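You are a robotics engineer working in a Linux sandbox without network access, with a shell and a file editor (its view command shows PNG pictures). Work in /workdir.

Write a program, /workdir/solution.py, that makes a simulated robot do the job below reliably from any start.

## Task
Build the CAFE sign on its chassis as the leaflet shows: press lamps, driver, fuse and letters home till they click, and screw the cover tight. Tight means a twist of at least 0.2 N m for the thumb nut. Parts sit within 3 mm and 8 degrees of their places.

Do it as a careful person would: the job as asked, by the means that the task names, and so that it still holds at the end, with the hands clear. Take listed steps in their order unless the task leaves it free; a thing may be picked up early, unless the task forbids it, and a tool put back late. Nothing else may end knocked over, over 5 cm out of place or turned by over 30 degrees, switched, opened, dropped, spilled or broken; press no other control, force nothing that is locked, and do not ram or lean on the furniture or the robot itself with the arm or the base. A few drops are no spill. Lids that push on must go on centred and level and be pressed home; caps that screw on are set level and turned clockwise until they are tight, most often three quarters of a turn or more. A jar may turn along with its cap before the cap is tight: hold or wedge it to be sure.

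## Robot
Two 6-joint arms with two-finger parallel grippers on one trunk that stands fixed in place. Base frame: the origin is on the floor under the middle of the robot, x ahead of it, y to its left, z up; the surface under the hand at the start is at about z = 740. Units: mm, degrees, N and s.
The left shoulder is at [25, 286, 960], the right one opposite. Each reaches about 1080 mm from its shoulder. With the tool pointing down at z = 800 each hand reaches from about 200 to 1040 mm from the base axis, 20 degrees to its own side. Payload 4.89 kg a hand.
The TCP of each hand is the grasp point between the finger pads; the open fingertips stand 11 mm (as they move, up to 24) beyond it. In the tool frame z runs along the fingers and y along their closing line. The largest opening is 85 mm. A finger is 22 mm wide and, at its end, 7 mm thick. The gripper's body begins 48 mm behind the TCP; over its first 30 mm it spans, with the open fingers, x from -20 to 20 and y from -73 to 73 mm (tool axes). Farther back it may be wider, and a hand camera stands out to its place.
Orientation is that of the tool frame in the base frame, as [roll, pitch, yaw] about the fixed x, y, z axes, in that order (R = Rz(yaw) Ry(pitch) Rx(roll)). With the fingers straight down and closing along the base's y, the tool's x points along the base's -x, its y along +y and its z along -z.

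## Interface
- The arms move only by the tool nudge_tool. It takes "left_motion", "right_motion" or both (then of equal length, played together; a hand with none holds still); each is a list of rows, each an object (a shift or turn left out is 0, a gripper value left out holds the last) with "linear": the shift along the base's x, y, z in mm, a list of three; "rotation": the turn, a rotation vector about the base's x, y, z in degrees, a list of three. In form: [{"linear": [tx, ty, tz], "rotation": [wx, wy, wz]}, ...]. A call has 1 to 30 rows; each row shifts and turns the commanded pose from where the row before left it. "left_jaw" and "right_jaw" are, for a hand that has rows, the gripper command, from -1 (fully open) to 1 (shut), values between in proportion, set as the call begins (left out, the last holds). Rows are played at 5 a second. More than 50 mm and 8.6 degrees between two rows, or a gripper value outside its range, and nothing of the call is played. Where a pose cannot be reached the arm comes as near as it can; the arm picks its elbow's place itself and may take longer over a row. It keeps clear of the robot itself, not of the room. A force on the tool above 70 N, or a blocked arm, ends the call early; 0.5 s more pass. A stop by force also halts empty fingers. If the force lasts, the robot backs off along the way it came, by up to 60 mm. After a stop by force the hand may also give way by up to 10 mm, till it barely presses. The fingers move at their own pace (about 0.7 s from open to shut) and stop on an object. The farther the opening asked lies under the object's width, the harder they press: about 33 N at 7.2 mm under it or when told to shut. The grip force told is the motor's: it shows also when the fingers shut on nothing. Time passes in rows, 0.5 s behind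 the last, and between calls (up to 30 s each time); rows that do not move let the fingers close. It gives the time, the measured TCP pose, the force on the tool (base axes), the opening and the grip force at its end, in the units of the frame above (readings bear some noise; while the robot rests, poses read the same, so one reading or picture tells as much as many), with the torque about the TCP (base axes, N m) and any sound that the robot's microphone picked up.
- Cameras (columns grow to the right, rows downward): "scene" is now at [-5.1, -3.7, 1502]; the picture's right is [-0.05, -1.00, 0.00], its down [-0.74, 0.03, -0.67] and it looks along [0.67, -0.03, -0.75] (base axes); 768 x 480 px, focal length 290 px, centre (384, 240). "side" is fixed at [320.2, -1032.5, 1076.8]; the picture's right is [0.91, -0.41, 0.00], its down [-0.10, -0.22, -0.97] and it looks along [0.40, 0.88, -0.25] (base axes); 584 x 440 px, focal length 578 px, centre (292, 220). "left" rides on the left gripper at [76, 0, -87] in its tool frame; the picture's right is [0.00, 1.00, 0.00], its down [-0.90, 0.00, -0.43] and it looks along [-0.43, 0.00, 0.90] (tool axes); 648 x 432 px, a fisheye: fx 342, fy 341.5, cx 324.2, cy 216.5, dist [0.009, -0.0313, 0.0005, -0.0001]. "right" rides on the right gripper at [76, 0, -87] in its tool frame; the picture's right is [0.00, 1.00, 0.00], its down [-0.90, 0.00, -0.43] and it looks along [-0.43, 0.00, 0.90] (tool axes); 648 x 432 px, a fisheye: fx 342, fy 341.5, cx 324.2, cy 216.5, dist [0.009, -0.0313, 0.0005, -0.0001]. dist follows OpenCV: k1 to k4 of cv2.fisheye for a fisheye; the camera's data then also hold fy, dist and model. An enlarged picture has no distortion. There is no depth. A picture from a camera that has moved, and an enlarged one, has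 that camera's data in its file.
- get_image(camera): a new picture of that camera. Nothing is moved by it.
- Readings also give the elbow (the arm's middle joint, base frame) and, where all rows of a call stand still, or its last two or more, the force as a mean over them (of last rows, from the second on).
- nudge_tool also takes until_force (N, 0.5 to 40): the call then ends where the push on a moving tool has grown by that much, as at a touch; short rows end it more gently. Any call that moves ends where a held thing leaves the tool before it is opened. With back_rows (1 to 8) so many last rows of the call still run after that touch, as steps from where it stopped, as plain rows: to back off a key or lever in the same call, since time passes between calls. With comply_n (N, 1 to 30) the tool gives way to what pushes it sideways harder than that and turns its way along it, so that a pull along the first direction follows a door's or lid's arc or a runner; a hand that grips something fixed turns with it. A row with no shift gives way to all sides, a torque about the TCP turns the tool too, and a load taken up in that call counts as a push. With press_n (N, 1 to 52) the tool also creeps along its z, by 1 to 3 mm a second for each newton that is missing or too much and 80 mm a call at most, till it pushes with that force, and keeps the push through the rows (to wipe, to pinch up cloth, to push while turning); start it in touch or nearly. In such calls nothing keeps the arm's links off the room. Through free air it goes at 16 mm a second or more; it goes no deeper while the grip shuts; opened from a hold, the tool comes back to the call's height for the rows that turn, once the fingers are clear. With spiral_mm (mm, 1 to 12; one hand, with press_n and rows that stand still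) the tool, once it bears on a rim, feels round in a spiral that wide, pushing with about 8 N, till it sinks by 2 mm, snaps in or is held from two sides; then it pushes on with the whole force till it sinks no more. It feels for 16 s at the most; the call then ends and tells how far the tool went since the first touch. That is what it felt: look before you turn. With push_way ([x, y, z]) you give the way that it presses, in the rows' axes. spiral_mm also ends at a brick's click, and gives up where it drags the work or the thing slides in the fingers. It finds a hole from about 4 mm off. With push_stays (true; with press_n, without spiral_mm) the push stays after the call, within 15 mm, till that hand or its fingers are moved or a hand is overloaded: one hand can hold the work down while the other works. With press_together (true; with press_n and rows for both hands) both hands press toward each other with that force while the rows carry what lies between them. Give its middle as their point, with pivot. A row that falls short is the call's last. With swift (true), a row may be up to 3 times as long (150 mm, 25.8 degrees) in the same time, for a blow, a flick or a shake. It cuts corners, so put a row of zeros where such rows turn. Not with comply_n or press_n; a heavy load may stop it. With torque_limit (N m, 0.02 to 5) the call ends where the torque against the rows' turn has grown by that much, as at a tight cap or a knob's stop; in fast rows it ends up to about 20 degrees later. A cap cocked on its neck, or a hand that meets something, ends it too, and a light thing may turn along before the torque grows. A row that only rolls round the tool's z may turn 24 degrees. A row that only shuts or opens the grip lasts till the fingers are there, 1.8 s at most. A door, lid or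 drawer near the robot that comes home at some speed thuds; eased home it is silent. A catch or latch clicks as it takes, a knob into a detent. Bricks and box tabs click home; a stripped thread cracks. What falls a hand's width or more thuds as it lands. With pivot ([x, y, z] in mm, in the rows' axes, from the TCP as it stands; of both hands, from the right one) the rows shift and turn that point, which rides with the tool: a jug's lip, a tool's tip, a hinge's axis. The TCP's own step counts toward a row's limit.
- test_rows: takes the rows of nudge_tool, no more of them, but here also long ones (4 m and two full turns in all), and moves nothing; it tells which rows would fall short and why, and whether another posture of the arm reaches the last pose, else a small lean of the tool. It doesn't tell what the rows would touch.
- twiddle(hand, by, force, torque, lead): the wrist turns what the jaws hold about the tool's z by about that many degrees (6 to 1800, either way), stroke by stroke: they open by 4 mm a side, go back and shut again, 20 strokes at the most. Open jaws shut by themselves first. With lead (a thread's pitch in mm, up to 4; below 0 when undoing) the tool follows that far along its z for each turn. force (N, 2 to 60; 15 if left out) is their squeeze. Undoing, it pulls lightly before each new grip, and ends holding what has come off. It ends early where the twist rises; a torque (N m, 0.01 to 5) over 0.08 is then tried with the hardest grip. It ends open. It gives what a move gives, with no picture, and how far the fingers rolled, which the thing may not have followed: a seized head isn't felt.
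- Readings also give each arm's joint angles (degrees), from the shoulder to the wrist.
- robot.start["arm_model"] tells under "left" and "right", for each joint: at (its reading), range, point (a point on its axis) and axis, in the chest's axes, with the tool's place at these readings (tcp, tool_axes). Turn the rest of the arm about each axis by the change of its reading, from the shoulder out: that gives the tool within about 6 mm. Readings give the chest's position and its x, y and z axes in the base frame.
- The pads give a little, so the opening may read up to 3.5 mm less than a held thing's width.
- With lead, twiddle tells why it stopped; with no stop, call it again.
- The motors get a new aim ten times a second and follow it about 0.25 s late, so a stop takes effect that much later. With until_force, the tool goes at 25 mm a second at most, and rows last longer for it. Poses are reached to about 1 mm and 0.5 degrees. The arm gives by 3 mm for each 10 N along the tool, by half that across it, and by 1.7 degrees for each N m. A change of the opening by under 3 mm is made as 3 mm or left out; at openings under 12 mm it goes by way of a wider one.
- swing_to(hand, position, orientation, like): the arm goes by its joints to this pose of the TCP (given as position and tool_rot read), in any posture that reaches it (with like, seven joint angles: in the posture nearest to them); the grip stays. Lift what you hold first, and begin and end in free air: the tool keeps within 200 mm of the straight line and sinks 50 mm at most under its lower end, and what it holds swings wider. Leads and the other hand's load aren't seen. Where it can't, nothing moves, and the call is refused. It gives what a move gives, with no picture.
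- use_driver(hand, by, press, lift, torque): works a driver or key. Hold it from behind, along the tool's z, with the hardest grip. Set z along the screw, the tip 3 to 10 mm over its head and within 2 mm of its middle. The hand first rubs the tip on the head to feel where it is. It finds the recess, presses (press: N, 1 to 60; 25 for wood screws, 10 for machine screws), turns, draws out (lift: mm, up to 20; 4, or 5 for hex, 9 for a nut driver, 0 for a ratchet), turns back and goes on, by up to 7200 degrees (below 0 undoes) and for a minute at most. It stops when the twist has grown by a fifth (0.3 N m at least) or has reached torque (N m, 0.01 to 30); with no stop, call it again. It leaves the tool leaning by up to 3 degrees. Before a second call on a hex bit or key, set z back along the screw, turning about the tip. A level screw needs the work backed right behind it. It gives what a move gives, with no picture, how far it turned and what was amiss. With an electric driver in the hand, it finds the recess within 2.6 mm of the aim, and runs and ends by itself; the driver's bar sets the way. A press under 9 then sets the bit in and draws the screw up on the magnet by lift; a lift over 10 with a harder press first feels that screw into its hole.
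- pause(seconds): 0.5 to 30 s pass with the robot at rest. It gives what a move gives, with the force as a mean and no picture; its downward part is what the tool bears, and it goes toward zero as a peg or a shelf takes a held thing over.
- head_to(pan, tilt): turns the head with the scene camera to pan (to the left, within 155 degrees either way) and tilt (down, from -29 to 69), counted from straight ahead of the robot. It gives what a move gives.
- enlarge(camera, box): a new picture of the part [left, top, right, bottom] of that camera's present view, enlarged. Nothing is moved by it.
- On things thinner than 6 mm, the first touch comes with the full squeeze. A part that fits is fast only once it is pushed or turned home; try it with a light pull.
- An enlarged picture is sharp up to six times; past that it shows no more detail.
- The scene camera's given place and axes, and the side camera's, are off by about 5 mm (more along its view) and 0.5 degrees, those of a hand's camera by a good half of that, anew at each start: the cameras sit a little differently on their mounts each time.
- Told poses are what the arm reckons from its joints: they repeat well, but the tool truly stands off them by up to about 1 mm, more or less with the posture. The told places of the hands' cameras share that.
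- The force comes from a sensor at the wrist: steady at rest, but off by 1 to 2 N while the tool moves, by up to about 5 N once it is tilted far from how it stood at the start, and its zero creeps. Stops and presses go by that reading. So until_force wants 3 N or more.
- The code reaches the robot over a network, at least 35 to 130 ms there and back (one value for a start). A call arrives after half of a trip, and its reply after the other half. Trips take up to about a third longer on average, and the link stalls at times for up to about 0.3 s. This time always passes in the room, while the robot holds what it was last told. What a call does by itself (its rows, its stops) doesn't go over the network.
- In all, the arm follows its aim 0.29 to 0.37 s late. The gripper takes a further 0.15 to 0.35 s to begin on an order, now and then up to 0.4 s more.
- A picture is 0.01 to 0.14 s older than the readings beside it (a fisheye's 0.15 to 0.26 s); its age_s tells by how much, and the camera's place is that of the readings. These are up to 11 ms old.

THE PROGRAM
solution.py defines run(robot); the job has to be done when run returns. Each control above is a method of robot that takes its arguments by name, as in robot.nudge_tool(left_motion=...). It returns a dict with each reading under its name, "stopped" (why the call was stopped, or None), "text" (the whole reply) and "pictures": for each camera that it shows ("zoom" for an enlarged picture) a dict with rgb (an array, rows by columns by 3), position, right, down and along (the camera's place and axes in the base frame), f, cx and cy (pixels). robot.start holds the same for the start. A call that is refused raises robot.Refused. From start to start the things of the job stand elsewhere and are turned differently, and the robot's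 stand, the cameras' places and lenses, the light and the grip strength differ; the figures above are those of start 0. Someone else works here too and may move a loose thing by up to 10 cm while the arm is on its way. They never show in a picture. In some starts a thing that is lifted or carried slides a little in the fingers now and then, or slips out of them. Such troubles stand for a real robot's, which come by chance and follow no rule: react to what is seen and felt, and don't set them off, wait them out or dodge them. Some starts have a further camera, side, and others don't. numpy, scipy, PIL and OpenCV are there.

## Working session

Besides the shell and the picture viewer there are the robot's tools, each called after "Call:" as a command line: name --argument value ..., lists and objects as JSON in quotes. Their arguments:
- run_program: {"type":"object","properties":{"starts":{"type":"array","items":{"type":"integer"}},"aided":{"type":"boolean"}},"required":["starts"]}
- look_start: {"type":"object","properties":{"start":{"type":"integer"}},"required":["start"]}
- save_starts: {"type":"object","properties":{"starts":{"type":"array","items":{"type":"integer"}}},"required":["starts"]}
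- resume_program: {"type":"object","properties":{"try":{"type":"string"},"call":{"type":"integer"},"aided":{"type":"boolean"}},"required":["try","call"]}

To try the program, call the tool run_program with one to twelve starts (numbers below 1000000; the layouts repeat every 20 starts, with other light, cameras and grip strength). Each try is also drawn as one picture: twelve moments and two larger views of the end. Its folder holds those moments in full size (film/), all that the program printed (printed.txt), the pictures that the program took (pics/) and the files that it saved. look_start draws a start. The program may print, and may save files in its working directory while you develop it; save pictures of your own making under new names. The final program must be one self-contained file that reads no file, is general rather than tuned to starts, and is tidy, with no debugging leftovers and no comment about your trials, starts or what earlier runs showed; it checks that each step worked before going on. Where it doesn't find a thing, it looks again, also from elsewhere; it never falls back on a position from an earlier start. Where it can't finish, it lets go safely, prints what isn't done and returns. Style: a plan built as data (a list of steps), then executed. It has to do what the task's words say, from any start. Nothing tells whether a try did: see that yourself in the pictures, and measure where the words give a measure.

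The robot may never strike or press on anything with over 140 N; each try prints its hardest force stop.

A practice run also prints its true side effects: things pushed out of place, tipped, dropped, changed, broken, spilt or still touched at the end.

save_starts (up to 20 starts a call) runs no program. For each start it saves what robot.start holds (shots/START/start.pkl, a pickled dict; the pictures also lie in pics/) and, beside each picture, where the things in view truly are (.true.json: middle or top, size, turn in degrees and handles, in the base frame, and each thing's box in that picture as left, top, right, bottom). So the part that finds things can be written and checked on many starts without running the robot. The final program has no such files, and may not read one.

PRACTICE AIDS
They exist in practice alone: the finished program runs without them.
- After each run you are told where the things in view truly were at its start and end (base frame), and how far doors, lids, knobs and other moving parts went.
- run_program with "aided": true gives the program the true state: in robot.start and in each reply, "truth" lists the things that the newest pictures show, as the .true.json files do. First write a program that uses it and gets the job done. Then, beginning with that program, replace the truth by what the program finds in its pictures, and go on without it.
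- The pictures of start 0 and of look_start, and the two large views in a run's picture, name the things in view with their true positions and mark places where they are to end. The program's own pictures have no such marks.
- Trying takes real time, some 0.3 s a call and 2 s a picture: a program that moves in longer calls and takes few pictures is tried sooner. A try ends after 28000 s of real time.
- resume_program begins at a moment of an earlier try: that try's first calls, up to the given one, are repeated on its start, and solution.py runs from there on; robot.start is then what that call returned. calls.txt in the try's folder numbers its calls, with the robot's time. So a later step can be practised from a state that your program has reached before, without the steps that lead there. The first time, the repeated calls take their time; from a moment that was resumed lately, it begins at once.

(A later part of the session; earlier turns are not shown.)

```bash
cd /workdir && cat src/40_arms.py src/50_planning.py
```

```text
# ---------------------------------------------------------------- arms

DOWN = frame(yaw=180, roll=180)    # fingers down, camera toward the robot
UPPER_ARM, FOREARM, WRIST_AHEAD, WRIST_ASIDE, HAND_LENGTH = 425.0, 392.0, 100.0, 134.0, 242.0
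GIVE = 0.3                         # mm that the arm yields to each newton along the tool
WIDE_BOX = [74, 0, 574, 432]
STILL = {"linear": [0.0, 0.0, 0.0]}


class Slipped(Trouble):
    """The part has left the fingers."""


@dataclass
class Posture:
    spare: float         # reach left over
    heading: float
    roll: float          # of the last joint; 0 has the camera toward the robot
    joints: np.ndarray   # places of the wrist's joints


@dataclass
class Load:
    """What a hand holds. `pose` is the part's, in the tool's frame."""
    kind: Kind
    pose: np.ndarray
    width: float


class Arm:
    """One arm with its gripper and camera."""

    def __init__(self, robot, side, readings):
        self.robot, self.side, self.readings = robot, side, readings
        self.sign = 1 if side == "left" else -1
        self.base = np.add(readings["chest position"], readings["arm_model"][side]["point"][0])
        self.rest = frame(380, self.sign * 380, 1150) @ DOWN
        self.lens = readings["pictures"][side]
        self.camera = inverse(self.pose) @ View(self.lens).told
        self.mount = np.eye(4)
        self.load = None
        self.sounds = []

    @property
    def pose(self):
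        return frame(*self.readings[self.side + "_position"], *self.readings[self.side + "_tool_rot"][::-1])

    @property
    def opening(self):
        return self.readings[self.side + "_gripper_width"]

    @property
    def push(self):
        """The upward force on the tool."""
        return self.readings[self.side + "_ft_force"][2]

    @property
    def twist(self):
        """The torque on the tool about the vertical."""
        return self.readings[self.side + "_ft_torque"][2]

    @property
    def body(self):
        return [(solid, self.pose) for solid in hand_solids(round(self.opening))]

    @property
    def fingers(self):
        """What of the hand its own camera can see."""
        return self.body[3:]

    @property
    def cargo(self):
        return Thing(self.load.kind, self.pose @ self.load.pose).body if self.load else []

    def posture(self, pose):
        wrist = pose[:3, 3] - HAND_LENGTH * pose[:3, 2]
        x, y, _ = wrist - self.base
        heading = np.arctan2(y, x) + self.sign * np.arcsin(min(1.0, WRIST_ASIDE / np.hypot(x, y)))
        across = np.array([-np.sin(heading), np.cos(heading), 0])
        ahead = np.cross(pose[:3, 2], across)
        ahead /= np.linalg.norm(ahead)
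        bend = wrist - WRIST_AHEAD * ahead + self.sign * WRIST_ASIDE * across
        roll = np.degrees(np.arctan2(-ahead @ pose[:3, 1], -ahead @ pose[:3, 0]))
        spare = UPPER_ARM + FOREARM - np.linalg.norm(bend - self.base)
        return Posture(spare, np.degrees(heading), roll, np.array([wrist, bend]))

    def unfold(self, pose):
        """The pose as place, lean and spin, with the spin counted as the wrist has to turn."""
        lean = Rotation.align_vectors([-pose[:3, 2]], [[0, 0, 1]])[0]
        posture = self.posture(pose)
        near = posture.heading + posture.roll
        spin = near + wrap(yaw_of(lean.inv().as_matrix() @ pose[:3, :3]) - near)
        return np.r_[pose[:3, 3], lean.as_rotvec(degrees=True), spin]

    def path(self, start, goal, pace):
        """Poses on the straight way, at most `pace` mm and 8 degrees apart."""
        a, b = self.unfold(start), self.unfold(goal)
        turn = np.linalg.norm((b - a)[3:6]) + abs((b - a)[6])
        count = int(max(np.linalg.norm((b - a)[:3]) / pace, turn / 8)) + 1
        poses = []
        for state in np.linspace(a, b, count + 1):
            pose = frame(*state[:3], state[6]) @ DOWN
            pose[:3, :3] = Rotation.from_rotvec(state[3:6], degrees=True).as_matrix() @ pose[:3, :3]
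            poses.append(pose)
        return poses

    def play(self, rows, opening=None, **options):
        """Plays the rows; tells whether they were stopped."""
        if opening is not None:
            options[self.side + "_jaw"] = float(np.clip(1 - 2 * opening / 85, -1, 1))
        for first in range(0, len(rows), 30):
            reply = self.robot.nudge_tool(**{self.side + "_motion": rows[first:first + 30]}, **options)
            log_call(self, rows, options, reply)  #dbg
            self.readings.update(reply)
            self.sounds += [reply["heard"]] if reply.get("heard") else []
            if self.load and self.opening < self.load.width - 5:
                self.load = None
                raise Slipped("the part slipped out of the fingers")
            if reply["stopped"]:
                return True
        return False

    def follow(self, poses, **options):
        rows = [{"linear": (b - a)[:3, 3].tolist(),
                 "rotation": Rotation.from_matrix(b[:3, :3] @ a[:3, :3].T).as_rotvec(degrees=True).tolist()}
                for a, b in zip(poses, poses[1:])]
        return self.play(rows, **options)

    def step(self, goal, pace=45.0, **options):
        """One straight move from where the tool stands; tells whether it was stopped."""
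        return self.follow(self.path(self.pose, goal, pace), **options)

    def move(self, goal, within=2.5, **options):
        """Goes to the goal through free air."""
        for _ in range(4):
            if self.step(goal, **options):
                raise Trouble(f"the {self.side} arm was stopped: {self.readings['stopped']}")
            miss = inverse(goal) @ self.pose
            off, askew = np.linalg.norm(miss[:3, 3]), np.degrees(Rotation.from_matrix(miss[:3, :3]).magnitude())
            if off < within and askew < max(within, 0.6):
                return
        if off > 3:
            raise Trouble(f"the {self.side} arm does not reach its goal")

    def lower(self, goal, pace=5.0, force=5.0):
        """Goes down to the goal unless it touches something first; tells whether it did."""
        return self.step(goal, pace, until_force=force)

    def rise(self, height):
        """Goes straight up till the TCP is at that height, as far as the arm reaches."""
        goal = shifted(self.pose, z=height - self.pose[2, 3])
        while goal[2, 3] > self.pose[2, 3] + 1 and self.posture(goal).spare < 3:
            goal = shifted(goal, z=-5)
        if goal[2, 3] > self.pose[2, 3] + 1:
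            self.move(goal, within=4.0, pace=30.0)

    def relax(self, zero):
        """Takes the push off the tool without leaving what it presses on."""
        for _ in range(3):
            if self.push - zero > 2.5:
                self.play([{"linear": [0, 0, GIVE * (self.push - zero - 1)]}])

    def shut(self):
        self.play([STILL], opening=0)

    def let_go(self):
        self.load = None
        self.play([STILL], opening=self.opening + 8)

    def look(self, point=None, radius=None):
        """A picture of all that the hand's camera sees, or of a point's surroundings."""
        area = WIDE_BOX
        if point is not None:
            x, y, z = apply(inverse(self.pose @ self.camera), point)
            angle = np.arctan2(np.hypot(x, y), z) * np.array([x, y]) / (np.hypot(x, y) + 1e-9)
            half = np.clip(self.lens["f"] * radius / np.linalg.norm([x, y, z]), 54, 216)
            middle = np.clip([self.lens["cx"], self.lens["cy"]] + self.lens["f"] * angle, half, np.array([648, 432]) - half)
            area = [int(edge) for edge in (*(middle - half), *(middle + half))]
        return View(self.robot.enlarge(camera=self.side, box=area)["pictures"]["zoom"], self.mount)


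# ---------------------------------------------------------------- planning

SKY = TABLE + 76.0     # what travels above this height clears everything on the table
TILTS = (0, -10, 10, -20, 20, -28, 28, -36, 36)
PLAY = 14              # how much wider than the part the fingers open to take it


@dataclass(eq=False)
class Grip:
    """A way for an arm to hold a kind of part. The tool tilts about the fingers' closing line."""
    arm: Arm
    kind: Kind
    turn: int
    tilt: int = 0

    @property
    def width(self):
        return self.kind.grips[self.turn]

    @cached_property
    def hold(self):
        """The tool's pose in the part's frame."""
        middle, tilt = (self.kind.grip_height + self.kind.height) / 2, np.radians(self.tilt)
        beyond = (middle - self.kind.grip_height - 11 * abs(np.sin(tilt))) / np.cos(tilt)
        return frame(0, 0, middle, self.turn, self.tilt) @ DOWN @ frame(z=beyond - fingertip(self.width))


@dataclass
class Route:
    """The next leg of a part's way: to its seat, or to a spot on the table for a new grip."""
    thing: Thing
    grip: Grip
    goal: np.ndarray
    seats: bool
    cost: float


def aloft(tool, opening, load=None):
    """The tool's pose, raised until the hand and its load are above SKY."""
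    points = hand_points(round(opening))
    if load:
        points = np.vstack([points, apply(load.pose, load.kind.bulk.corners)])
    return shifted(tool, z=max(0.0, SKY - apply(tool, points)[:, 2].min()))


class Bench:
    """What is known to stand on the table, and the ways to get at it."""

    def __init__(self, arms):
        self.arms = arms
        self.room = None
        self.sign = Thing(CHASSIS, np.eye(4))
        self.loose = []
        self.missing = {kind: kind.count for kind in PARTS}

    def add_to_sign(self, kind, seat):
        solids = self.sign.kind.solids + [solid.placed(seat) for solid in kind.solids]
        self.sign.kind = replace(self.sign.kind, solids=solids)
        self.missing[kind] -= 1

    def update(self, kind, seen):
        """Replaces what is known of the kind by what the map shows."""
        known = [thing for thing in self.loose if thing.kind is kind]
        out_of_sight = [thing for thing in known if not seen.shows(thing)]
        found = seen.find(kind, self.missing[kind])
        kept = [old for old in out_of_sight if all(apart(old.pose, new.pose) > kind.radius for new in found)]
        self.loose = [thing for thing in self.loose if thing.kind is not kind] + (found + kept)[:self.missing[kind]]
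        return found

    def obstacles(self, near, reach, but=None):
        things = [thing for thing in self.loose if thing is not but and apart(thing.pose, near) < reach + thing.kind.radius]
        body = [(thing.kind.bulk, thing.pose) for thing in things]
        if but is not self.sign and apart(self.sign.pose, near) < reach + self.sign.kind.radius:
            body += [(solid, pose) for solid, pose in self.sign.body if solid.z1 - solid.z0 > 2]
        return body

    def headroom(self, arm, tool, opening):
        """How far the arm stays from the wall and the leaflet."""
        points, joints = apply(tool, hand_points(round(opening))), arm.posture(tool).joints
        gaps = [self.room.wall - points[:, 1].max(), self.room.wall - joints[:, 1].max() - 55]
        for solid, pose in self.room.leaflet:
            back = inverse(pose)
            gaps += [solid.distance(apply(back, points)).min(), solid.distance(apply(back, joints)).min() - 60]
        return min(gaps)

    def effort(self, grip, pose, play=PLAY, but=None):
        """How awkward the grip is on a part with that pose; infinite if it can't be done."""
        arm, tool, opening = grip.arm, pose @ grip.hold, grip.width + play
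        postures = [arm.posture(shifted(tool, z=rise)) for rise in (0, SKY - pose[2, 3])]
        spare, roll = min(p.spare for p in postures), max(abs(p.roll) for p in postures)
        if spare < 7 or roll > 165:
            return np.inf
        points = apply(tool, hand_points(opening))
        points = points[points[:, 2] < SKY]
        gap = min(self.headroom(arm, tool, opening) - 3, 12.0 if points[:, 2].min() > TABLE + 2 else 0.0)
        obstacles = self.obstacles(pose, 120, but)
        for where in {id(at): at for _, at in obstacles}.values():
            local = apply(inverse(where), points)
            for solid in (solid for solid, at in obstacles if at is where):
                gap = min(gap, solid.distance(local[local[:, 2] < solid.z1 + 12]).min(initial=np.inf))
        if gap < 1.0:
            return np.inf
        return abs(grip.tilt) / 8 + max(0, 35 - spare) / 12 + (12 - gap) ** 2 / 20 + (roll / 130) ** 2

    def options(self, kind, pose, tilts, play=PLAY, but=None):
        """The possible grips with their efforts, the easiest first."""
        grips = [Grip(arm, kind, turn, tilt) for arm in self.arms for turn in kind.grips for tilt in tilts]
        rated = [(self.effort(grip, pose, play, but), grip) for grip in grips]
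        return sorted((pair for pair in rated if pair[0] < np.inf), key=lambda pair: pair[0])

    def route(self, kind, seat):
        """The best next leg for getting a loose part of the kind into the seat."""
        fits = self.options(kind, self.sign.pose @ seat, (0,), play=8)
        things = [thing for thing in self.loose if thing.kind is kind]
        if not fits or not things:
            raise Trouble(f"no {kind.name} is in sight" if fits else "no hand reaches the seat")
        routes = []
        for thing in things:
            for effort, grip in self.options(kind, thing.pose, (0,), but=thing):
                routes += [Route(thing, grip, seat @ frame(yaw=fit.turn - grip.turn), True, effort + fitting)
                           for fitting, fit in fits
                           if fit.arm is grip.arm and (fit.turn - grip.turn) % max(kind.period, 1) == 0]
        if min((route.cost for route in routes), default=np.inf) > 5:
            routes += [route for thing in things for route in self.detours(thing, fits)]
        if not routes:
            raise Trouble(f"no hand can take the {kind.name}")
        return min(routes, key=lambda route: route.cost)

    def detours(self, thing, fits):
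        """Legs to free spots where a hand that reaches the seat can take the thing over."""
        kind = thing.kind
        picks = self.options(kind, thing.pose, TILTS, but=thing)
        picks = list({pick[1].arm: pick for pick in reversed(picks)}.values())
        fits = list({(fit[1].arm, fit[1].turn % max(kind.period, 1)): fit for fit in reversed(fits)}.values())
        for effort, grip in picks:
            for fitting, fit in fits:
                for spot in self.spots(thing, grip.arm, fit.arm):
                    poses = [frame(*spot, TABLE, yaw) for yaw in range(0, 360, 45)]
                    costs = [self.effort(grip, pose, but=thing) + self.handover(fit, pose, thing) for pose in poses]
                    if min(costs) < np.inf:
                        cost = effort + fitting + min(costs) + 2
                        yield Route(thing, grip, poses[np.argmin(costs)], False, cost)
                        if min(costs) < 3:
                            break

    def handover(self, fit, pose, thing):
        """The effort of taking the thing from that pose with any grip that fits like `fit`."""
        turns = [turn for turn in fit.kind.grips if (turn - fit.turn) % max(fit.kind.period, 1) == 0]
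        turn = min(turns, key=lambda turn: abs(wrap(turn + yaw_of(pose))))
        return self.effort(replace(fit, turn=turn), pose, but=thing)

    def spots(self, thing, *arms):
        """A few roomy places for the thing that the arms reach well."""
        points = self.room.survey.grid[::8, ::8].reshape(-1, 3)
        room = self.room.inland[::8, ::8].ravel() - 20
        for solid, pose in self.obstacles(thing.pose, np.inf, but=thing):
            room = np.minimum(room, solid.distance(apply(inverse(pose), points + [0, 0, 5])))
        room -= thing.kind.radius
        stretch = np.max([np.hypot(*(points - arm.base)[:, :2].T) for arm in arms], axis=0)
        merit = np.minimum(room, 45) - np.maximum(stretch - 870, 0) / 3 - np.hypot(*(points - self.sign.pose[:3, 3])[:, :2].T) / 30
        chosen = []
        for index in np.argsort(-np.where(room > 0, merit, -np.inf))[:min(300, np.sum(room > 0))]:
            if len(chosen) < 6 and all(np.hypot(*(points[index, :2] - spot)) > 45 for spot in chosen):
                chosen.append(points[index, :2])
        return chosen

    def pull(self, steps):
        """The shortest shift of the chassis that brings all the steps' seats within easy reach."""
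        def spare(shift):
            seats = [shifted(self.sign.pose @ step.seat, *shift) for step in steps]
            return min(max(arm.posture(frame(*seat[:2, 3], SKY + 32) @ DOWN).spare for arm in self.arms) for seat in seats)

        def merit(shift):
            back = inverse(shifted(self.sign.pose, *shift))
            gaps = [CHASSIS.bulk.distance(apply(back @ thing.pose, thing.kind.bulk.corners)).min() for thing in self.loose]
            return min(spare(shift), 18) - np.hypot(*shift) / 10 + min(*gaps, 8) / 3

        if spare((0, 0)) > 11:
            return None
        return max(((x, y) for x in range(-48, 1, 4) for y in range(-40, 41, 8) if np.hypot(x, y) < 48.5), key=merit)
```

```bash
cd /workdir && cat devsrc/log.py devsrc/run1.py build.sh dv.py; ls runs/010_start0 runs/010_start13
```

```text
# ---- dev only
import json,pickle,time,os,sys,traceback
np.set_printoptions(suppress=True,linewidth=200)
class Dev: calls=0; zooms=0; clock=0; t0=time.time(); last=None; truth=None; f=None
def six(T): return [float(x) for x in np.round(np.r_[T[:3,3],Rotation.from_matrix(T[:3,:3]).as_euler('xyz',degrees=True)[::-1]],2)]
def note(*a):
    s=f'[{Dev.calls} {Dev.clock:.0f}s {time.time()-Dev.t0:.0f}r] '+' '.join(str(round(float(x),2)) if isinstance(x,(float,np.floating)) else str(x) for x in a)
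    open('log.txt','a').write(s+'\n')
class Proxy:
    def __init__(s,r): s.r=r; s.start=r.start; s.Refused=r.Refused
    def __getattr__(s,n):
        def f(**k):
            Dev.calls+=1; rep=getattr(s.r,n)(**k); Dev.clock=rep.get('clock',Dev.clock); Dev.zooms+=n=='enlarge'
            if 'truth' in rep: Dev.truth=rep['truth']
            return rep
        return f
SKIP=('left_','right_','chest','head ','pictures','text','clock','stopped','truth','left joints','right joints','stops so')
def log_call(arm,rows,options,l):
    h=arm.side; d=np.round(np.sum([r.get('linear',[0,0,0]) for r in rows],0),1).tolist()
    note('      .',h[0],len(rows),d,{k[-5:]:round(v,2) if isinstance(v,float) else v for k,v in options.items()},'->',l[h+'_position'],l[h+'_tool_rot'],'F',l[h+'_ft_force'],'T',l[h+'_ft_torque'],'w',l[h+'_gripper_width'],(l['stopped'] or '')[:70],{k:v for k,v in l.items() if not k.startswith(SKIP)} or '')
def log_survey(job):
    b=job.bench; note('survey',six(b.sign.pose),b.sign.score,'wall',b.room.wall,[six(p) for _,p in b.room.leaflet],[(t.kind.name,*np.round(six(t.pose)[:4:1]).astype(int)[[0,1,3]].tolist(),round(t.score,2)) for t in b.loose])
def log_fit(tag,arm,view,solids,guess,pose,q,screens):
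    note('    fit',tag,'#',Dev.zooms-1,six(inverse(guess)@pose),'q',q,six(pose) if tag=='sign' else '')
    pickle.dump(dict(tag=tag,n=Dev.zooms-1,call=Dev.calls,mount=arm.mount,tool=arm.pose,w=arm.opening,guess=guess,pose=pose,q=q,load=arm.load and (arm.load.kind.name,arm.load.pose),side=arm.side),open('fits.pkl','ab'))
def dev_seated(job,arm,seat):
    if not DEEP or not arm.load: return
    sign=job.sight_sign(arm,arm.look()); k=arm.load.kind
    job.sight_load(arm,arm.look(apply(arm.pose@arm.load.pose,[0,0,k.height/2]),min(k.radius+8,70)),(2,1,.6))
    note('  SEATED',k.name,six(inverse(sign@seat)@arm.pose@arm.load.pose))
def dev_released(job,arm,step,seat):
    if DEEP:
        sign=job.sight_sign(arm,arm.look()); k=step.kind; v=arm.look(apply(sign@seat,[0,0,k.height/2]),k.radius+10)
        p,q=refine(v,k.solids,sign@seat,[2,2,1,2 if k.period else .001,1,1],(3,1.5,.8,.6),arm.fingers,1.0); log_fit('free '+k.name,arm,v,k.solids,sign@seat,p,q,[])
    r=job.robot; job.robot=None
    for a in job.arms: a.robot=None; a.readings.pop('pictures',None); a.lens={k:v for k,v in a.lens.items() if k!='rgb'}
    job.robot=r
    for a in job.arms: a.robot=r
    note('DONE',step.name)
DEEP=True
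def screw(self,arm,seat,zero):
    note('nut at',six(inverse(seat)@arm.pose@arm.load.pose))
    arm.lower(shifted(arm.pose,z=-12),pace=1.0,force=8.0); note('nut pushed',six(inverse(seat)@arm.pose@arm.load.pose))
    for i in range(3):
        arm.play([{'rotation':[0,0,-15]}]*4,press_n=6); note('nut turned',six(inverse(seat)@arm.pose@arm.load.pose))
    arm.look(arm.pose[:3,3]-[0,0,15],30)
    arm.load=None
    for i in range(4):
        r=self.robot.twiddle(hand=arm.side,by=360,lead=1.5,torque=0.3); arm.readings.update(r); log_call(arm,[STILL],{},r); arm.look(arm.pose[:3,3]-[0,0,15],30)
        note(r['text'][-400:])
        if r['stopped']: break
Job.screw=screw
def run(robot):
    k=0
    while True:
        try: os.mkdir(f'/workdir/lock/{k}'); break
        except FileExistsError: k+=1
    job=Job(Proxy(robot))
    steps=[[0,6,10],[4,5,14],[14,15],[3,9,13]][k%4]
    try:
        job.prepare(); job.draw_near(PLAN)
        for i in steps: job.fit(PLAN[i])
    except Exception: note(traceback.format_exc()); print(traceback.format_exc()[-500:])
    print(steps,Dev.clock,time.time()-Dev.t0)
cd /workdir; cat src/*.py devsrc/log.py > core.py
[ -n "$1" ] && cat core.py devsrc/$1.py > solution.py
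rm -rf lock/*
true
import glob,json,pickle,time,sys
from core import *
from dev import load
from lay import layout
from PIL import Image
I=np.eye(4)
def zooms(run): return sorted(glob.glob(f'/workdir/runs/{run}/pics/*zoom.png'))
def own(kind): return [(s,I) for s in kind.solids]
def toolof(view): # tool pose from told camera
    C=np.eye(4); C[:3,:3]=np.array([[0,1,0],[-.9033,0,-.429],[-.429,0,.9033]]).T; C[:3,3]=[76.5,0,-86.6]
    return view.told@inverse(C)
def hand(tool,w): return [(s,tool) for s in hand_solids(w)[3:]]
def draw(view,items,screens=(),reach=1.0,img=None):
    im=np.ascontiguousarray(view.rgb.clip(0,255).astype(np.uint8)) if img is None else img
    for body,pose,scr in items:
        p,_,_=outline_of(view,body,pose,scr,1.5)
        for u in view.project(p): cv2.circle(im,(int(round(u[0]*16)),int(round(u[1]*16))),12,(255,0,255),-1,cv2.LINE_AA,4)
    return im
def save(ims,cols,scale=1,out='/workdir/v/a.png'):
    ims=[cv2.resize(np.asarray(i).clip(0,255).astype(np.uint8),None,fx=scale,fy=scale,interpolation=cv2.INTER_AREA) for i in ims]
    w=max(i.shape[1] for i in ims);h=max(i.shape[0] for i in ims)
    W=Image.new('RGB',(w*cols,h*((len(ims)+cols-1)//cols)))
    for j,i in enumerate(ims): W.paste(Image.fromarray(i),((j%cols)*w,(j//cols)*h))
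    W.save(out)
def six(T): return np.round(np.r_[T[:3,3],Rotation.from_matrix(T[:3,:3]).as_euler('xyz',degrees=True)[::-1]],2)
def calib(views,pose,body,reaches=(6,3,1.5,.8,.6),w=85):
    mount=I; guess=pose
    for reach in reaches:
        for v in views: v.pose=v.told@mount
        E=[trace(v,body,pose,reach,hand(toolof(v),w),2.0) for v in views]
        c=solve(lambda c:np.concatenate([e.errors(guess@frame(c[0],c[1],0,c[2]),e.view.told@frame(*c[3:])) for e in E]),[10,10,3,3,3,3,.4,.4,.4],reach/5)
        pose=guess@frame(c[0],c[1],0,c[2]); mount=frame(*c[3:])
    for v in views: v.pose=v.told@mount
    return pose,mount,E
runs/010_start0:
calls.txt
film
film.png
fits.pkl
log.txt
pics
printed.txt
solution.py

runs/010_start13:
calls.txt
film
film.png
fits.pkl
log.txt
pics
printed.txt
solution.py
```

```bash
cd /workdir && cut -c1-260 runs/010_start13/log.txt | sed -n 1,75p
```

```text
[2 3s 2r]       . l 5 [-125.1, -123.8, 102.0] {} -> [379.7, 380.1, 1149.8] [179.8, 0.2, -180.0] F [-0.4, -0.1, -0.3] T [0.02, -0.04, 0.0] w 85.2  
[3 6s 3r]       . r 10 [-180.7, -372.9, 82.2] {} -> [379.2, -380.1, 1149.7] [179.8, 0.2, 180.0] F [0.0, 0.7, 0.6] T [-0.11, 0.01, -0.01] w 85.2  
[7 6s 15r] survey [697.43, 76.12, 740.0, -72.24, 0.0, 0.0] 0.91 wall 762.0 [[937.83, 59.0, 740.0, -8.98, 22.0, 0.0]] [('cover', 580, 501, 92, 0.86), ('letter C', 856, -234, 47, 0.8), ('letter A', 740, -210, 127, 0.76), ('letter F', 630, -169, -57, 0.78), ('let
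[8 13s 18r]       . r 14 [318.2, 456.2, -249.7] {'t_jaw': -1.0} -> [696.6, 76.1, 900.3] [-179.7, -0.1, 100.3] F [0.5, 0.0, -0.2] T [-0.02, 0.08, -0.01] w 85.2  
[9 14s 19r]       . r 1 [0.0, 0.0, 0.0] {} -> [697.5, 75.9, 900.8] [-179.9, -0.2, 100.3] F [0.8, 0.7, 0.1] T [-0.12, 0.13, -0.02] w 85.2  
[11 17s 23r]       . r 10 [-0.1, 0.2, -0.8] {'t_jaw': -1.0} -> [697.6, 76.0, 899.4] [-180.0, 0.1, 179.9] F [1.3, -0.1, -0.4] T [-0.02, 0.19, 0.0] w 85.2  
[12 18s 24r]       . r 1 [0.0, 0.0, 0.0] {} -> [697.6, 76.0, 899.4] [180.0, 0.1, 179.7] F [1.4, -0.2, 0.1] T [-0.01, 0.2, -0.01] w 85.2  
[14 21s 27r]       . r 11 [-0.2, 0.1, 0.6] {'t_jaw': -1.0} -> [697.6, 76.0, 900.3] [-179.9, -0.1, -99.9] F [0.0, 0.4, 0.0] T [-0.06, 0.0, 0.0] w 85.2  
[15 22s 28r]       . r 1 [0.0, 0.0, 0.0] {} -> [697.6, 76.0, 900.4] [-179.9, -0.1, -100.0] F [0.2, 0.5, -0.2] T [-0.08, 0.03, 0.01] w 85.2  
[16 22s 31r] calibrated right [705.21, 79.14, 740.0, -71.95, 0.0, 0.0] [-1.64, 0.97, 3.45, 0.08, 0.07, -0.1] 0.83 0.89
[17 26s 33r]       . r 14 [-317.6, -456.0, 249.6] {} -> [379.3, -379.6, 1149.8] [179.9, 0.3, -179.8] F [0.7, 0.1, 0.5] T [-0.04, 0.08, 0.0] w 85.2  
[18 30s 35r]       . l 12 [325.4, -300.7, -250.0] {'t_jaw': -1.0} -> [704.9, 78.5, 899.8] [-179.8, 0.0, 100.0] F [-0.6, -0.5, 0.6] T [0.06, -0.09, 0.03] w 85.2  
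[19 31s 35r]       . l 1 [0.0, 0.0, 0.0] {} -> [705.0, 79.1, 899.8] [180.0, 0.2, 100.1] F [-0.6, -0.7, -0.2] T [0.09, -0.09, 0.02] w 85.2  
[21 34s 39r]       . l 11 [0.2, 0.0, 0.2] {'t_jaw': -1.0} -> [704.9, 79.1, 900.2] [-179.9, 0.0, 179.8] F [0.0, -0.9, 0.1] T [0.13, 0.01, 0.01] w 85.2  
[22 35s 40r]       . l 1 [0.0, 0.0, 0.0] {} -> [704.9, 79.1, 900.2] [-179.9, 0.0, 179.7] F [-0.2, -1.0, 0.2] T [0.14, -0.03, 0.01] w 85.2  
[24 38s 44r]       . l 11 [0.3, 0.0, -0.2] {'t_jaw': -1.0} -> [705.3, 79.0, 900.6] [-180.0, 0.0, -99.6] F [-0.5, -0.1, -0.6] T [0.01, -0.07, 0.02] w 85.2  
[25 39s 45r]       . l 1 [0.0, 0.0, 0.0] {} -> [705.3, 79.0, 900.6] [180.0, 0.0, -99.7] F [-0.7, -0.5, -0.9] T [0.07, -0.09, 0.01] w 85.2  
[26 39s 49r] calibrated left [706.69, 79.99, 740.0, -72.11, 0.0, 0.0] [-1.89, 1.46, -2.46, -0.04, -0.2, 0.01] 0.89 0.89
[26 39s 52r] survey [707.08, 80.06, 740.0, -72.23, 0.0, 0.0] 0.91 wall 766.0 [[931.12, -41.0, 740.0, -8.62, 22.0, -0.0]] [('cover', 588, 504, 92, 0.85), ('letter C', 866, -230, 47, 0.81), ('letter A', 750, -206, 127, 0.76), ('letter F', 640, -165, -57, 0.78), 
[26 39s 52r] lamp 1 route left 0 0 [688.01, 284.53, 740.0, 17.06, 0.0, 0.0] True [-108.0, 30.0, 26.5, 0.0, 0.0, 0.0] 3.0
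[27 45s 55r]       . l 8 [-17.3, 205.5, -62.2] {'t_jaw': 0.11} -> [687.3, 284.4, 837.8] [179.8, 0.0, -163.2] F [-0.4, -0.7, 0.0] T [0.1, -0.06, 0.02] w 37.9  
[28 45s 58r]   spotted lamp [660.49, 359.35, 740.0, 32.44, 0.0, 0.0] 0.72 expected [688.01, 284.53, 740.0, 17.06, 0.0, 0.0]
[28 45s 58r]   spotted lamp [688.39, 286.07, 740.0, 16.96, 0.0, 0.0] 0.7 expected [688.01, 284.53, 740.0, 17.06, 0.0, 0.0]
[29 46s 59r]       . l 1 [1.1, 1.7, -38.1] {} -> [689.1, 286.0, 800.0] [-179.8, -0.1, -163.1] F [-0.3, 0.0, 0.4] T [0.01, -0.03, 0.01] w 37.9  
[30 48s 60r]       . l 7 [-0.7, 0.1, -32.8] {'force': 5.0} -> [688.3, 285.9, 766.8] [179.8, -0.1, -162.8] F [-0.5, -0.2, -0.2] T [0.02, -0.08, 0.02] w 37.9  
[31 50s 61r]       . l 1 [0.0, 0.0, 0.0] {'t_jaw': 1.0} -> [688.3, 286.1, 766.9] [179.9, -0.1, -162.8] F [-0.5, -0.6, 0.5] T [0.1, -0.09, 0.01] w 24.0  
[32 51s 62r]       . l 3 [0.0, 0.0, 76.0] {} -> [688.1, 286.0, 843.3] [179.8, -0.1, -162.8] F [-0.1, 0.0, -0.2] T [0.0, -0.01, -0.03] w 24.0  
[33 54s 66r]       . l 12 [13.9, -93.9, -0.4] {} -> [702.2, 191.9, 843.0] [179.8, 0.2, 107.9] F [-0.7, 0.3, -0.4] T [-0.04, -0.08, 0.01] w 24.0  
[34 54s 68r]     fit sign # 10 [0.24, -0.16, 0.18, -0.06, -0.06, 0.01] q 1.0 [706.61, 79.71, 740.18, -72.17, -0.06, 0.01]
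[34 54s 68r]   slid? 0.57 0.55
[34 54s 68r]     fit lamp # 10 [-1.92, 0.32, -0.19, -0.21, -0.03, 0.0] q 0.57 
[35 57s 70r]       . l 8 [0.1, -2.0, -36.3] {'force': 5.0} -> [702.5, 190.6, 806.8] [-179.7, 0.1, 107.9] F [-0.9, -0.8, 0.5] T [0.11, -0.13, 0.03] w 24.0  
[36 57s 73r]     fit sign # 11 [-0.46, -0.27, -0.09, 0.05, -0.12, 0.0] q 1.0 [706.21, 80.07, 739.91, -72.12, -0.12, 0.0]
[37 57s 76r]   slid? 0.59 0.63
[37 57s 76r]     fit lamp # 12 [-0.4, -0.15, 0.26, 0.09, -0.05, 0.01] q 0.59 
[37 57s 76r]   off at hover [-0.39, 0.42, 13.78, -0.1, -0.06, -0.29]
[38 58s 76r]       . l 1 [-0.4, -0.6, -2.3] {} -> [702.6, 190.9, 804.9] [-179.7, 0.1, 107.9] F [-0.4, 0.4, 0.3] T [-0.05, -0.06, 0.02] w 24.0  
[39 59s 77r]       . l 1 [-0.5, -0.9, -0.4] {} -> [701.2, 189.6, 804.0] [179.7, -0.3, 107.9] F [-0.3, -0.3, -0.1] T [0.04, -0.04, 0.02] w 24.0  
[40 60s 78r]       . l 1 [0.9, 0.4, 0.5] {} -> [702.2, 189.6, 805.1] [179.8, 0.2, 108.4] F [-0.6, 0.4, -0.1] T [-0.05, -0.08, 0.02] w 24.0  
[41 61s 79r]       . l 1 [-0.1, 0.4, -0.6] {} -> [702.5, 189.8, 803.9] [-179.7, 0.1, 108.0] F [-0.5, 0.0, -0.1] T [-0.01, -0.08, 0.0] w 24.0  
[42 63s 80r]       . l 9 [-0.4, 0.2, -12.4] {'force': 3.5} -> [702.6, 190.3, 801.9] [-179.7, 0.1, 107.9] F [-0.9, -0.2, -0.1] T [0.02, -0.13, 0.0] w 24.0 stopped in row 4 (left hand): the force on the tool changed by as much 
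[42 63s 80r]   touched at [-0.09, 0.43, 8.88, -0.1, -0.06, -0.29]
[43 64s 82r]       . l 1 [0.0, 0.0, 4.1] {} -> [702.5, 190.3, 805.8] [-179.7, 0.1, 107.9] F [-1.0, -0.1, -0.7] T [0.0, -0.14, 0.0] w 24.0  
[44 64s 85r]     fit sign # 13 [0.22, -0.01, 0.13, 0.0, -0.1, -0.01] q 0.96 [706.27, 79.85, 740.13, -72.12, -0.1, -0.01]
[45 64s 87r]   slid? 0.56 0.63
[45 64s 87r]     fit lamp # 14 [0.03, 0.09, 0.11, 0.03, -0.01, 0.0] q 0.56 
[45 64s 87r]   off at hover [-0.32, 0.43, 12.64, -0.07, -0.08, -0.28]
[46 65s 88r]       . l 1 [-0.4, -0.5, -1.1] {} -> [702.5, 189.1, 805.0] [179.7, -0.2, 107.9] F [-0.5, -0.1, 0.0] T [0.0, -0.09, 0.01] w 24.0  
[47 66s 89r]       . l 1 [-0.4, 0.7, -0.3] {} -> [701.6, 190.0, 805.1] [-179.7, 0.1, 108.0] F [0.3, -0.3, 0.1] T [0.04, 0.05, 0.02] w 24.0  
[48 67s 90r]       . l 1 [0.5, -0.2, -0.4] {} -> [702.5, 190.3, 803.8] [179.8, 0.2, 108.0] F [-0.5, -0.2, -0.2] T [0.03, -0.08, 0.01] w 24.0  
[49 68s 91r]       . l 1 [-0.4, -0.5, 0.9] {} -> [701.7, 189.2, 805.0] [-179.9, -0.4, 107.9] F [-0.7, 0.6, -0.2] T [-0.09, -0.09, 0.0] w 24.0  
[50 70s 93r]       . l 9 [0.4, 0.6, -13.3] {'force': 3.5} -> [701.8, 190.6, 801.8] [-179.8, -0.5, 108.0] F [-1.6, 1.9, 0.9] T [0.13, -0.11, 0.01] w 24.0 stopped in row 5 (left hand): the force on the tool changed by as much 
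[50 70s 93r]   touched at [-1.11, -0.1, 8.66, 0.03, 0.52, -0.18]
[51 71s 94r]       . l 1 [0.0, 0.0, 4.4] {} -> [701.5, 189.6, 805.5] [-179.7, -0.1, 108.0] F [-0.5, -0.5, -0.7] T [0.07, -0.06, -0.01] w 24.0  
[52 71s 96r]     fit sign # 15 [0.08, 0.19, 0.02, -0.01, -0.09, 0.0] q 1.0 [706.48, 79.83, 740.02, -72.13, -0.09, 0.0]
[53 71s 99r]   slid? 0.56 0.67
[53 71s 99r]     fit lamp # 16 [0.13, 0.3, 0.69, 0.11, -0.7, 0.0] q 0.67 
[53 71s 99r]   off at hover [-0.02, -0.64, 13.12, 0.16, -0.59, -0.29]
[54 72s 99r]       . l 1 [0.8, -0.9, -1.6] {} -> [702.6, 188.6, 804.4] [179.6, -0.4, 108.0] F [-0.3, -0.3, -0.5] T [0.04, -0.04, 0.0] w 24.0  
[55 73s 100r]       . l 1 [-0.3, 0.1, -0.5] {} -> [702.5, 188.7, 804.3] [-180.0, -1.0, 107.9] F [-0.1, -0.9, -0.4] T [0.13, -0.01, 0.01] w 24.0  
[56 74s 102r]       . l 1 [-0.2, -0.0, -0.4] {} -> [702.4, 188.7, 803.0] [-179.9, -0.5, 107.9] F [-0.5, -0.2, 0.4] T [0.02, -0.05, 0.01] w 24.0  
[57 75s 103r]       . l 1 [-0.1, -0.0, 0.9] {} -> [702.1, 188.9, 804.3] [-179.9, -0.6, 107.9] F [-0.7, -0.7, 0.5] T [0.08, -0.09, 0.0] w 24.0  
[58 77s 104r]       . l 9 [0.2, -0.2, -13.4] {'force': 3.5} -> [701.8, 189.1, 801.0] [-180.0, -0.9, 107.6] F [-0.4, -0.1, 1.1] T [-0.01, -0.02, 0.02] w 24.0 stopped in row 5 (left hand): the force on the tool changed by as much 
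[58 77s 104r]   touched at [0.18, -0.36, 8.65, -0.24, 0.21, 0.01]
[59 78s 105r]       . l 1 [0.0, 0.0, 4.4] {} -> [701.9, 188.8, 804.7] [-179.9, -0.9, 107.6] F [-0.4, -0.1, 0.1] T [0.01, -0.07, 0.0] w 24.0  
[60 78s 107r]     fit sign # 17 [-0.13, -0.03, 0.14, 0.01, -0.11, -0.0] q 1.0 [706.4, 79.94, 740.14, -72.13, -0.11, -0.0]
[61 78s 109r]     fit lamp # 18 [-0.3, -0.11, 0.13, 0.02, -0.0, 0.01] q 0.63 
[61 78s 109r]   off at hover [0.35, -0.47, 12.39, -0.22, 0.21, -0.07]
[62 79s 110r]       . l 1 [0.1, 1.3, -0.9] {} -> [702.0, 190.1, 805.1] [-180.0, -0.9, 107.6] F [-0.1, -0.3, 0.6] T [0.05, -0.04, 0.0] w 24.0  
[63 80s 111r]       . l 1 [-0.0, -0.0, -1.3] {} -> [702.1, 190.0, 802.9] [-179.8, -0.4, 108.1] F [-1.1, -0.2, 0.0] T [0.03, -0.16, 0.01] w 24.0  
[64 81s 112r]       . l 1 [-0.1, 0.1, 0.9] {} -> [702.1, 190.2, 803.9] [-179.9, -0.9, 107.6] F [-0.7, 0.3, -0.1] T [-0.04, -0.09, 0.01] w 24.0  
[65 83s 113r]       . l 9 [-0.1, -0.1, -13.1] {'force': 3.5} -> [702.0, 190.6, 801.7] [180.0, -0.9, 107.6] F [-0.8, 0.9, 0.5] T [-0.05, -0.09, 0.01] w 24.0 stopped in row 4 (left hand): the force on the tool changed by as much 
[65 83s 113r]   touched at [-1.34, 0.22, 9.39, -0.22, 0.21, 0.03]
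[66 84s 114r]       . l 1 [0.0, 0.0, 3.6] {} -> [701.9, 190.7, 805.3] [-179.9, -0.9, 107.6] F [-0.1, 0.3, 0.1] T [-0.05, -0.03, 0.0] w 24.0  
[67 84s 116r]     fit sign # 19 [0.1, -0.08, -0.02, -0.01, -0.09, 0.0] q 1.0 [706.36, 79.82, 739.98, -72.14, -0.09, 0.0]
```

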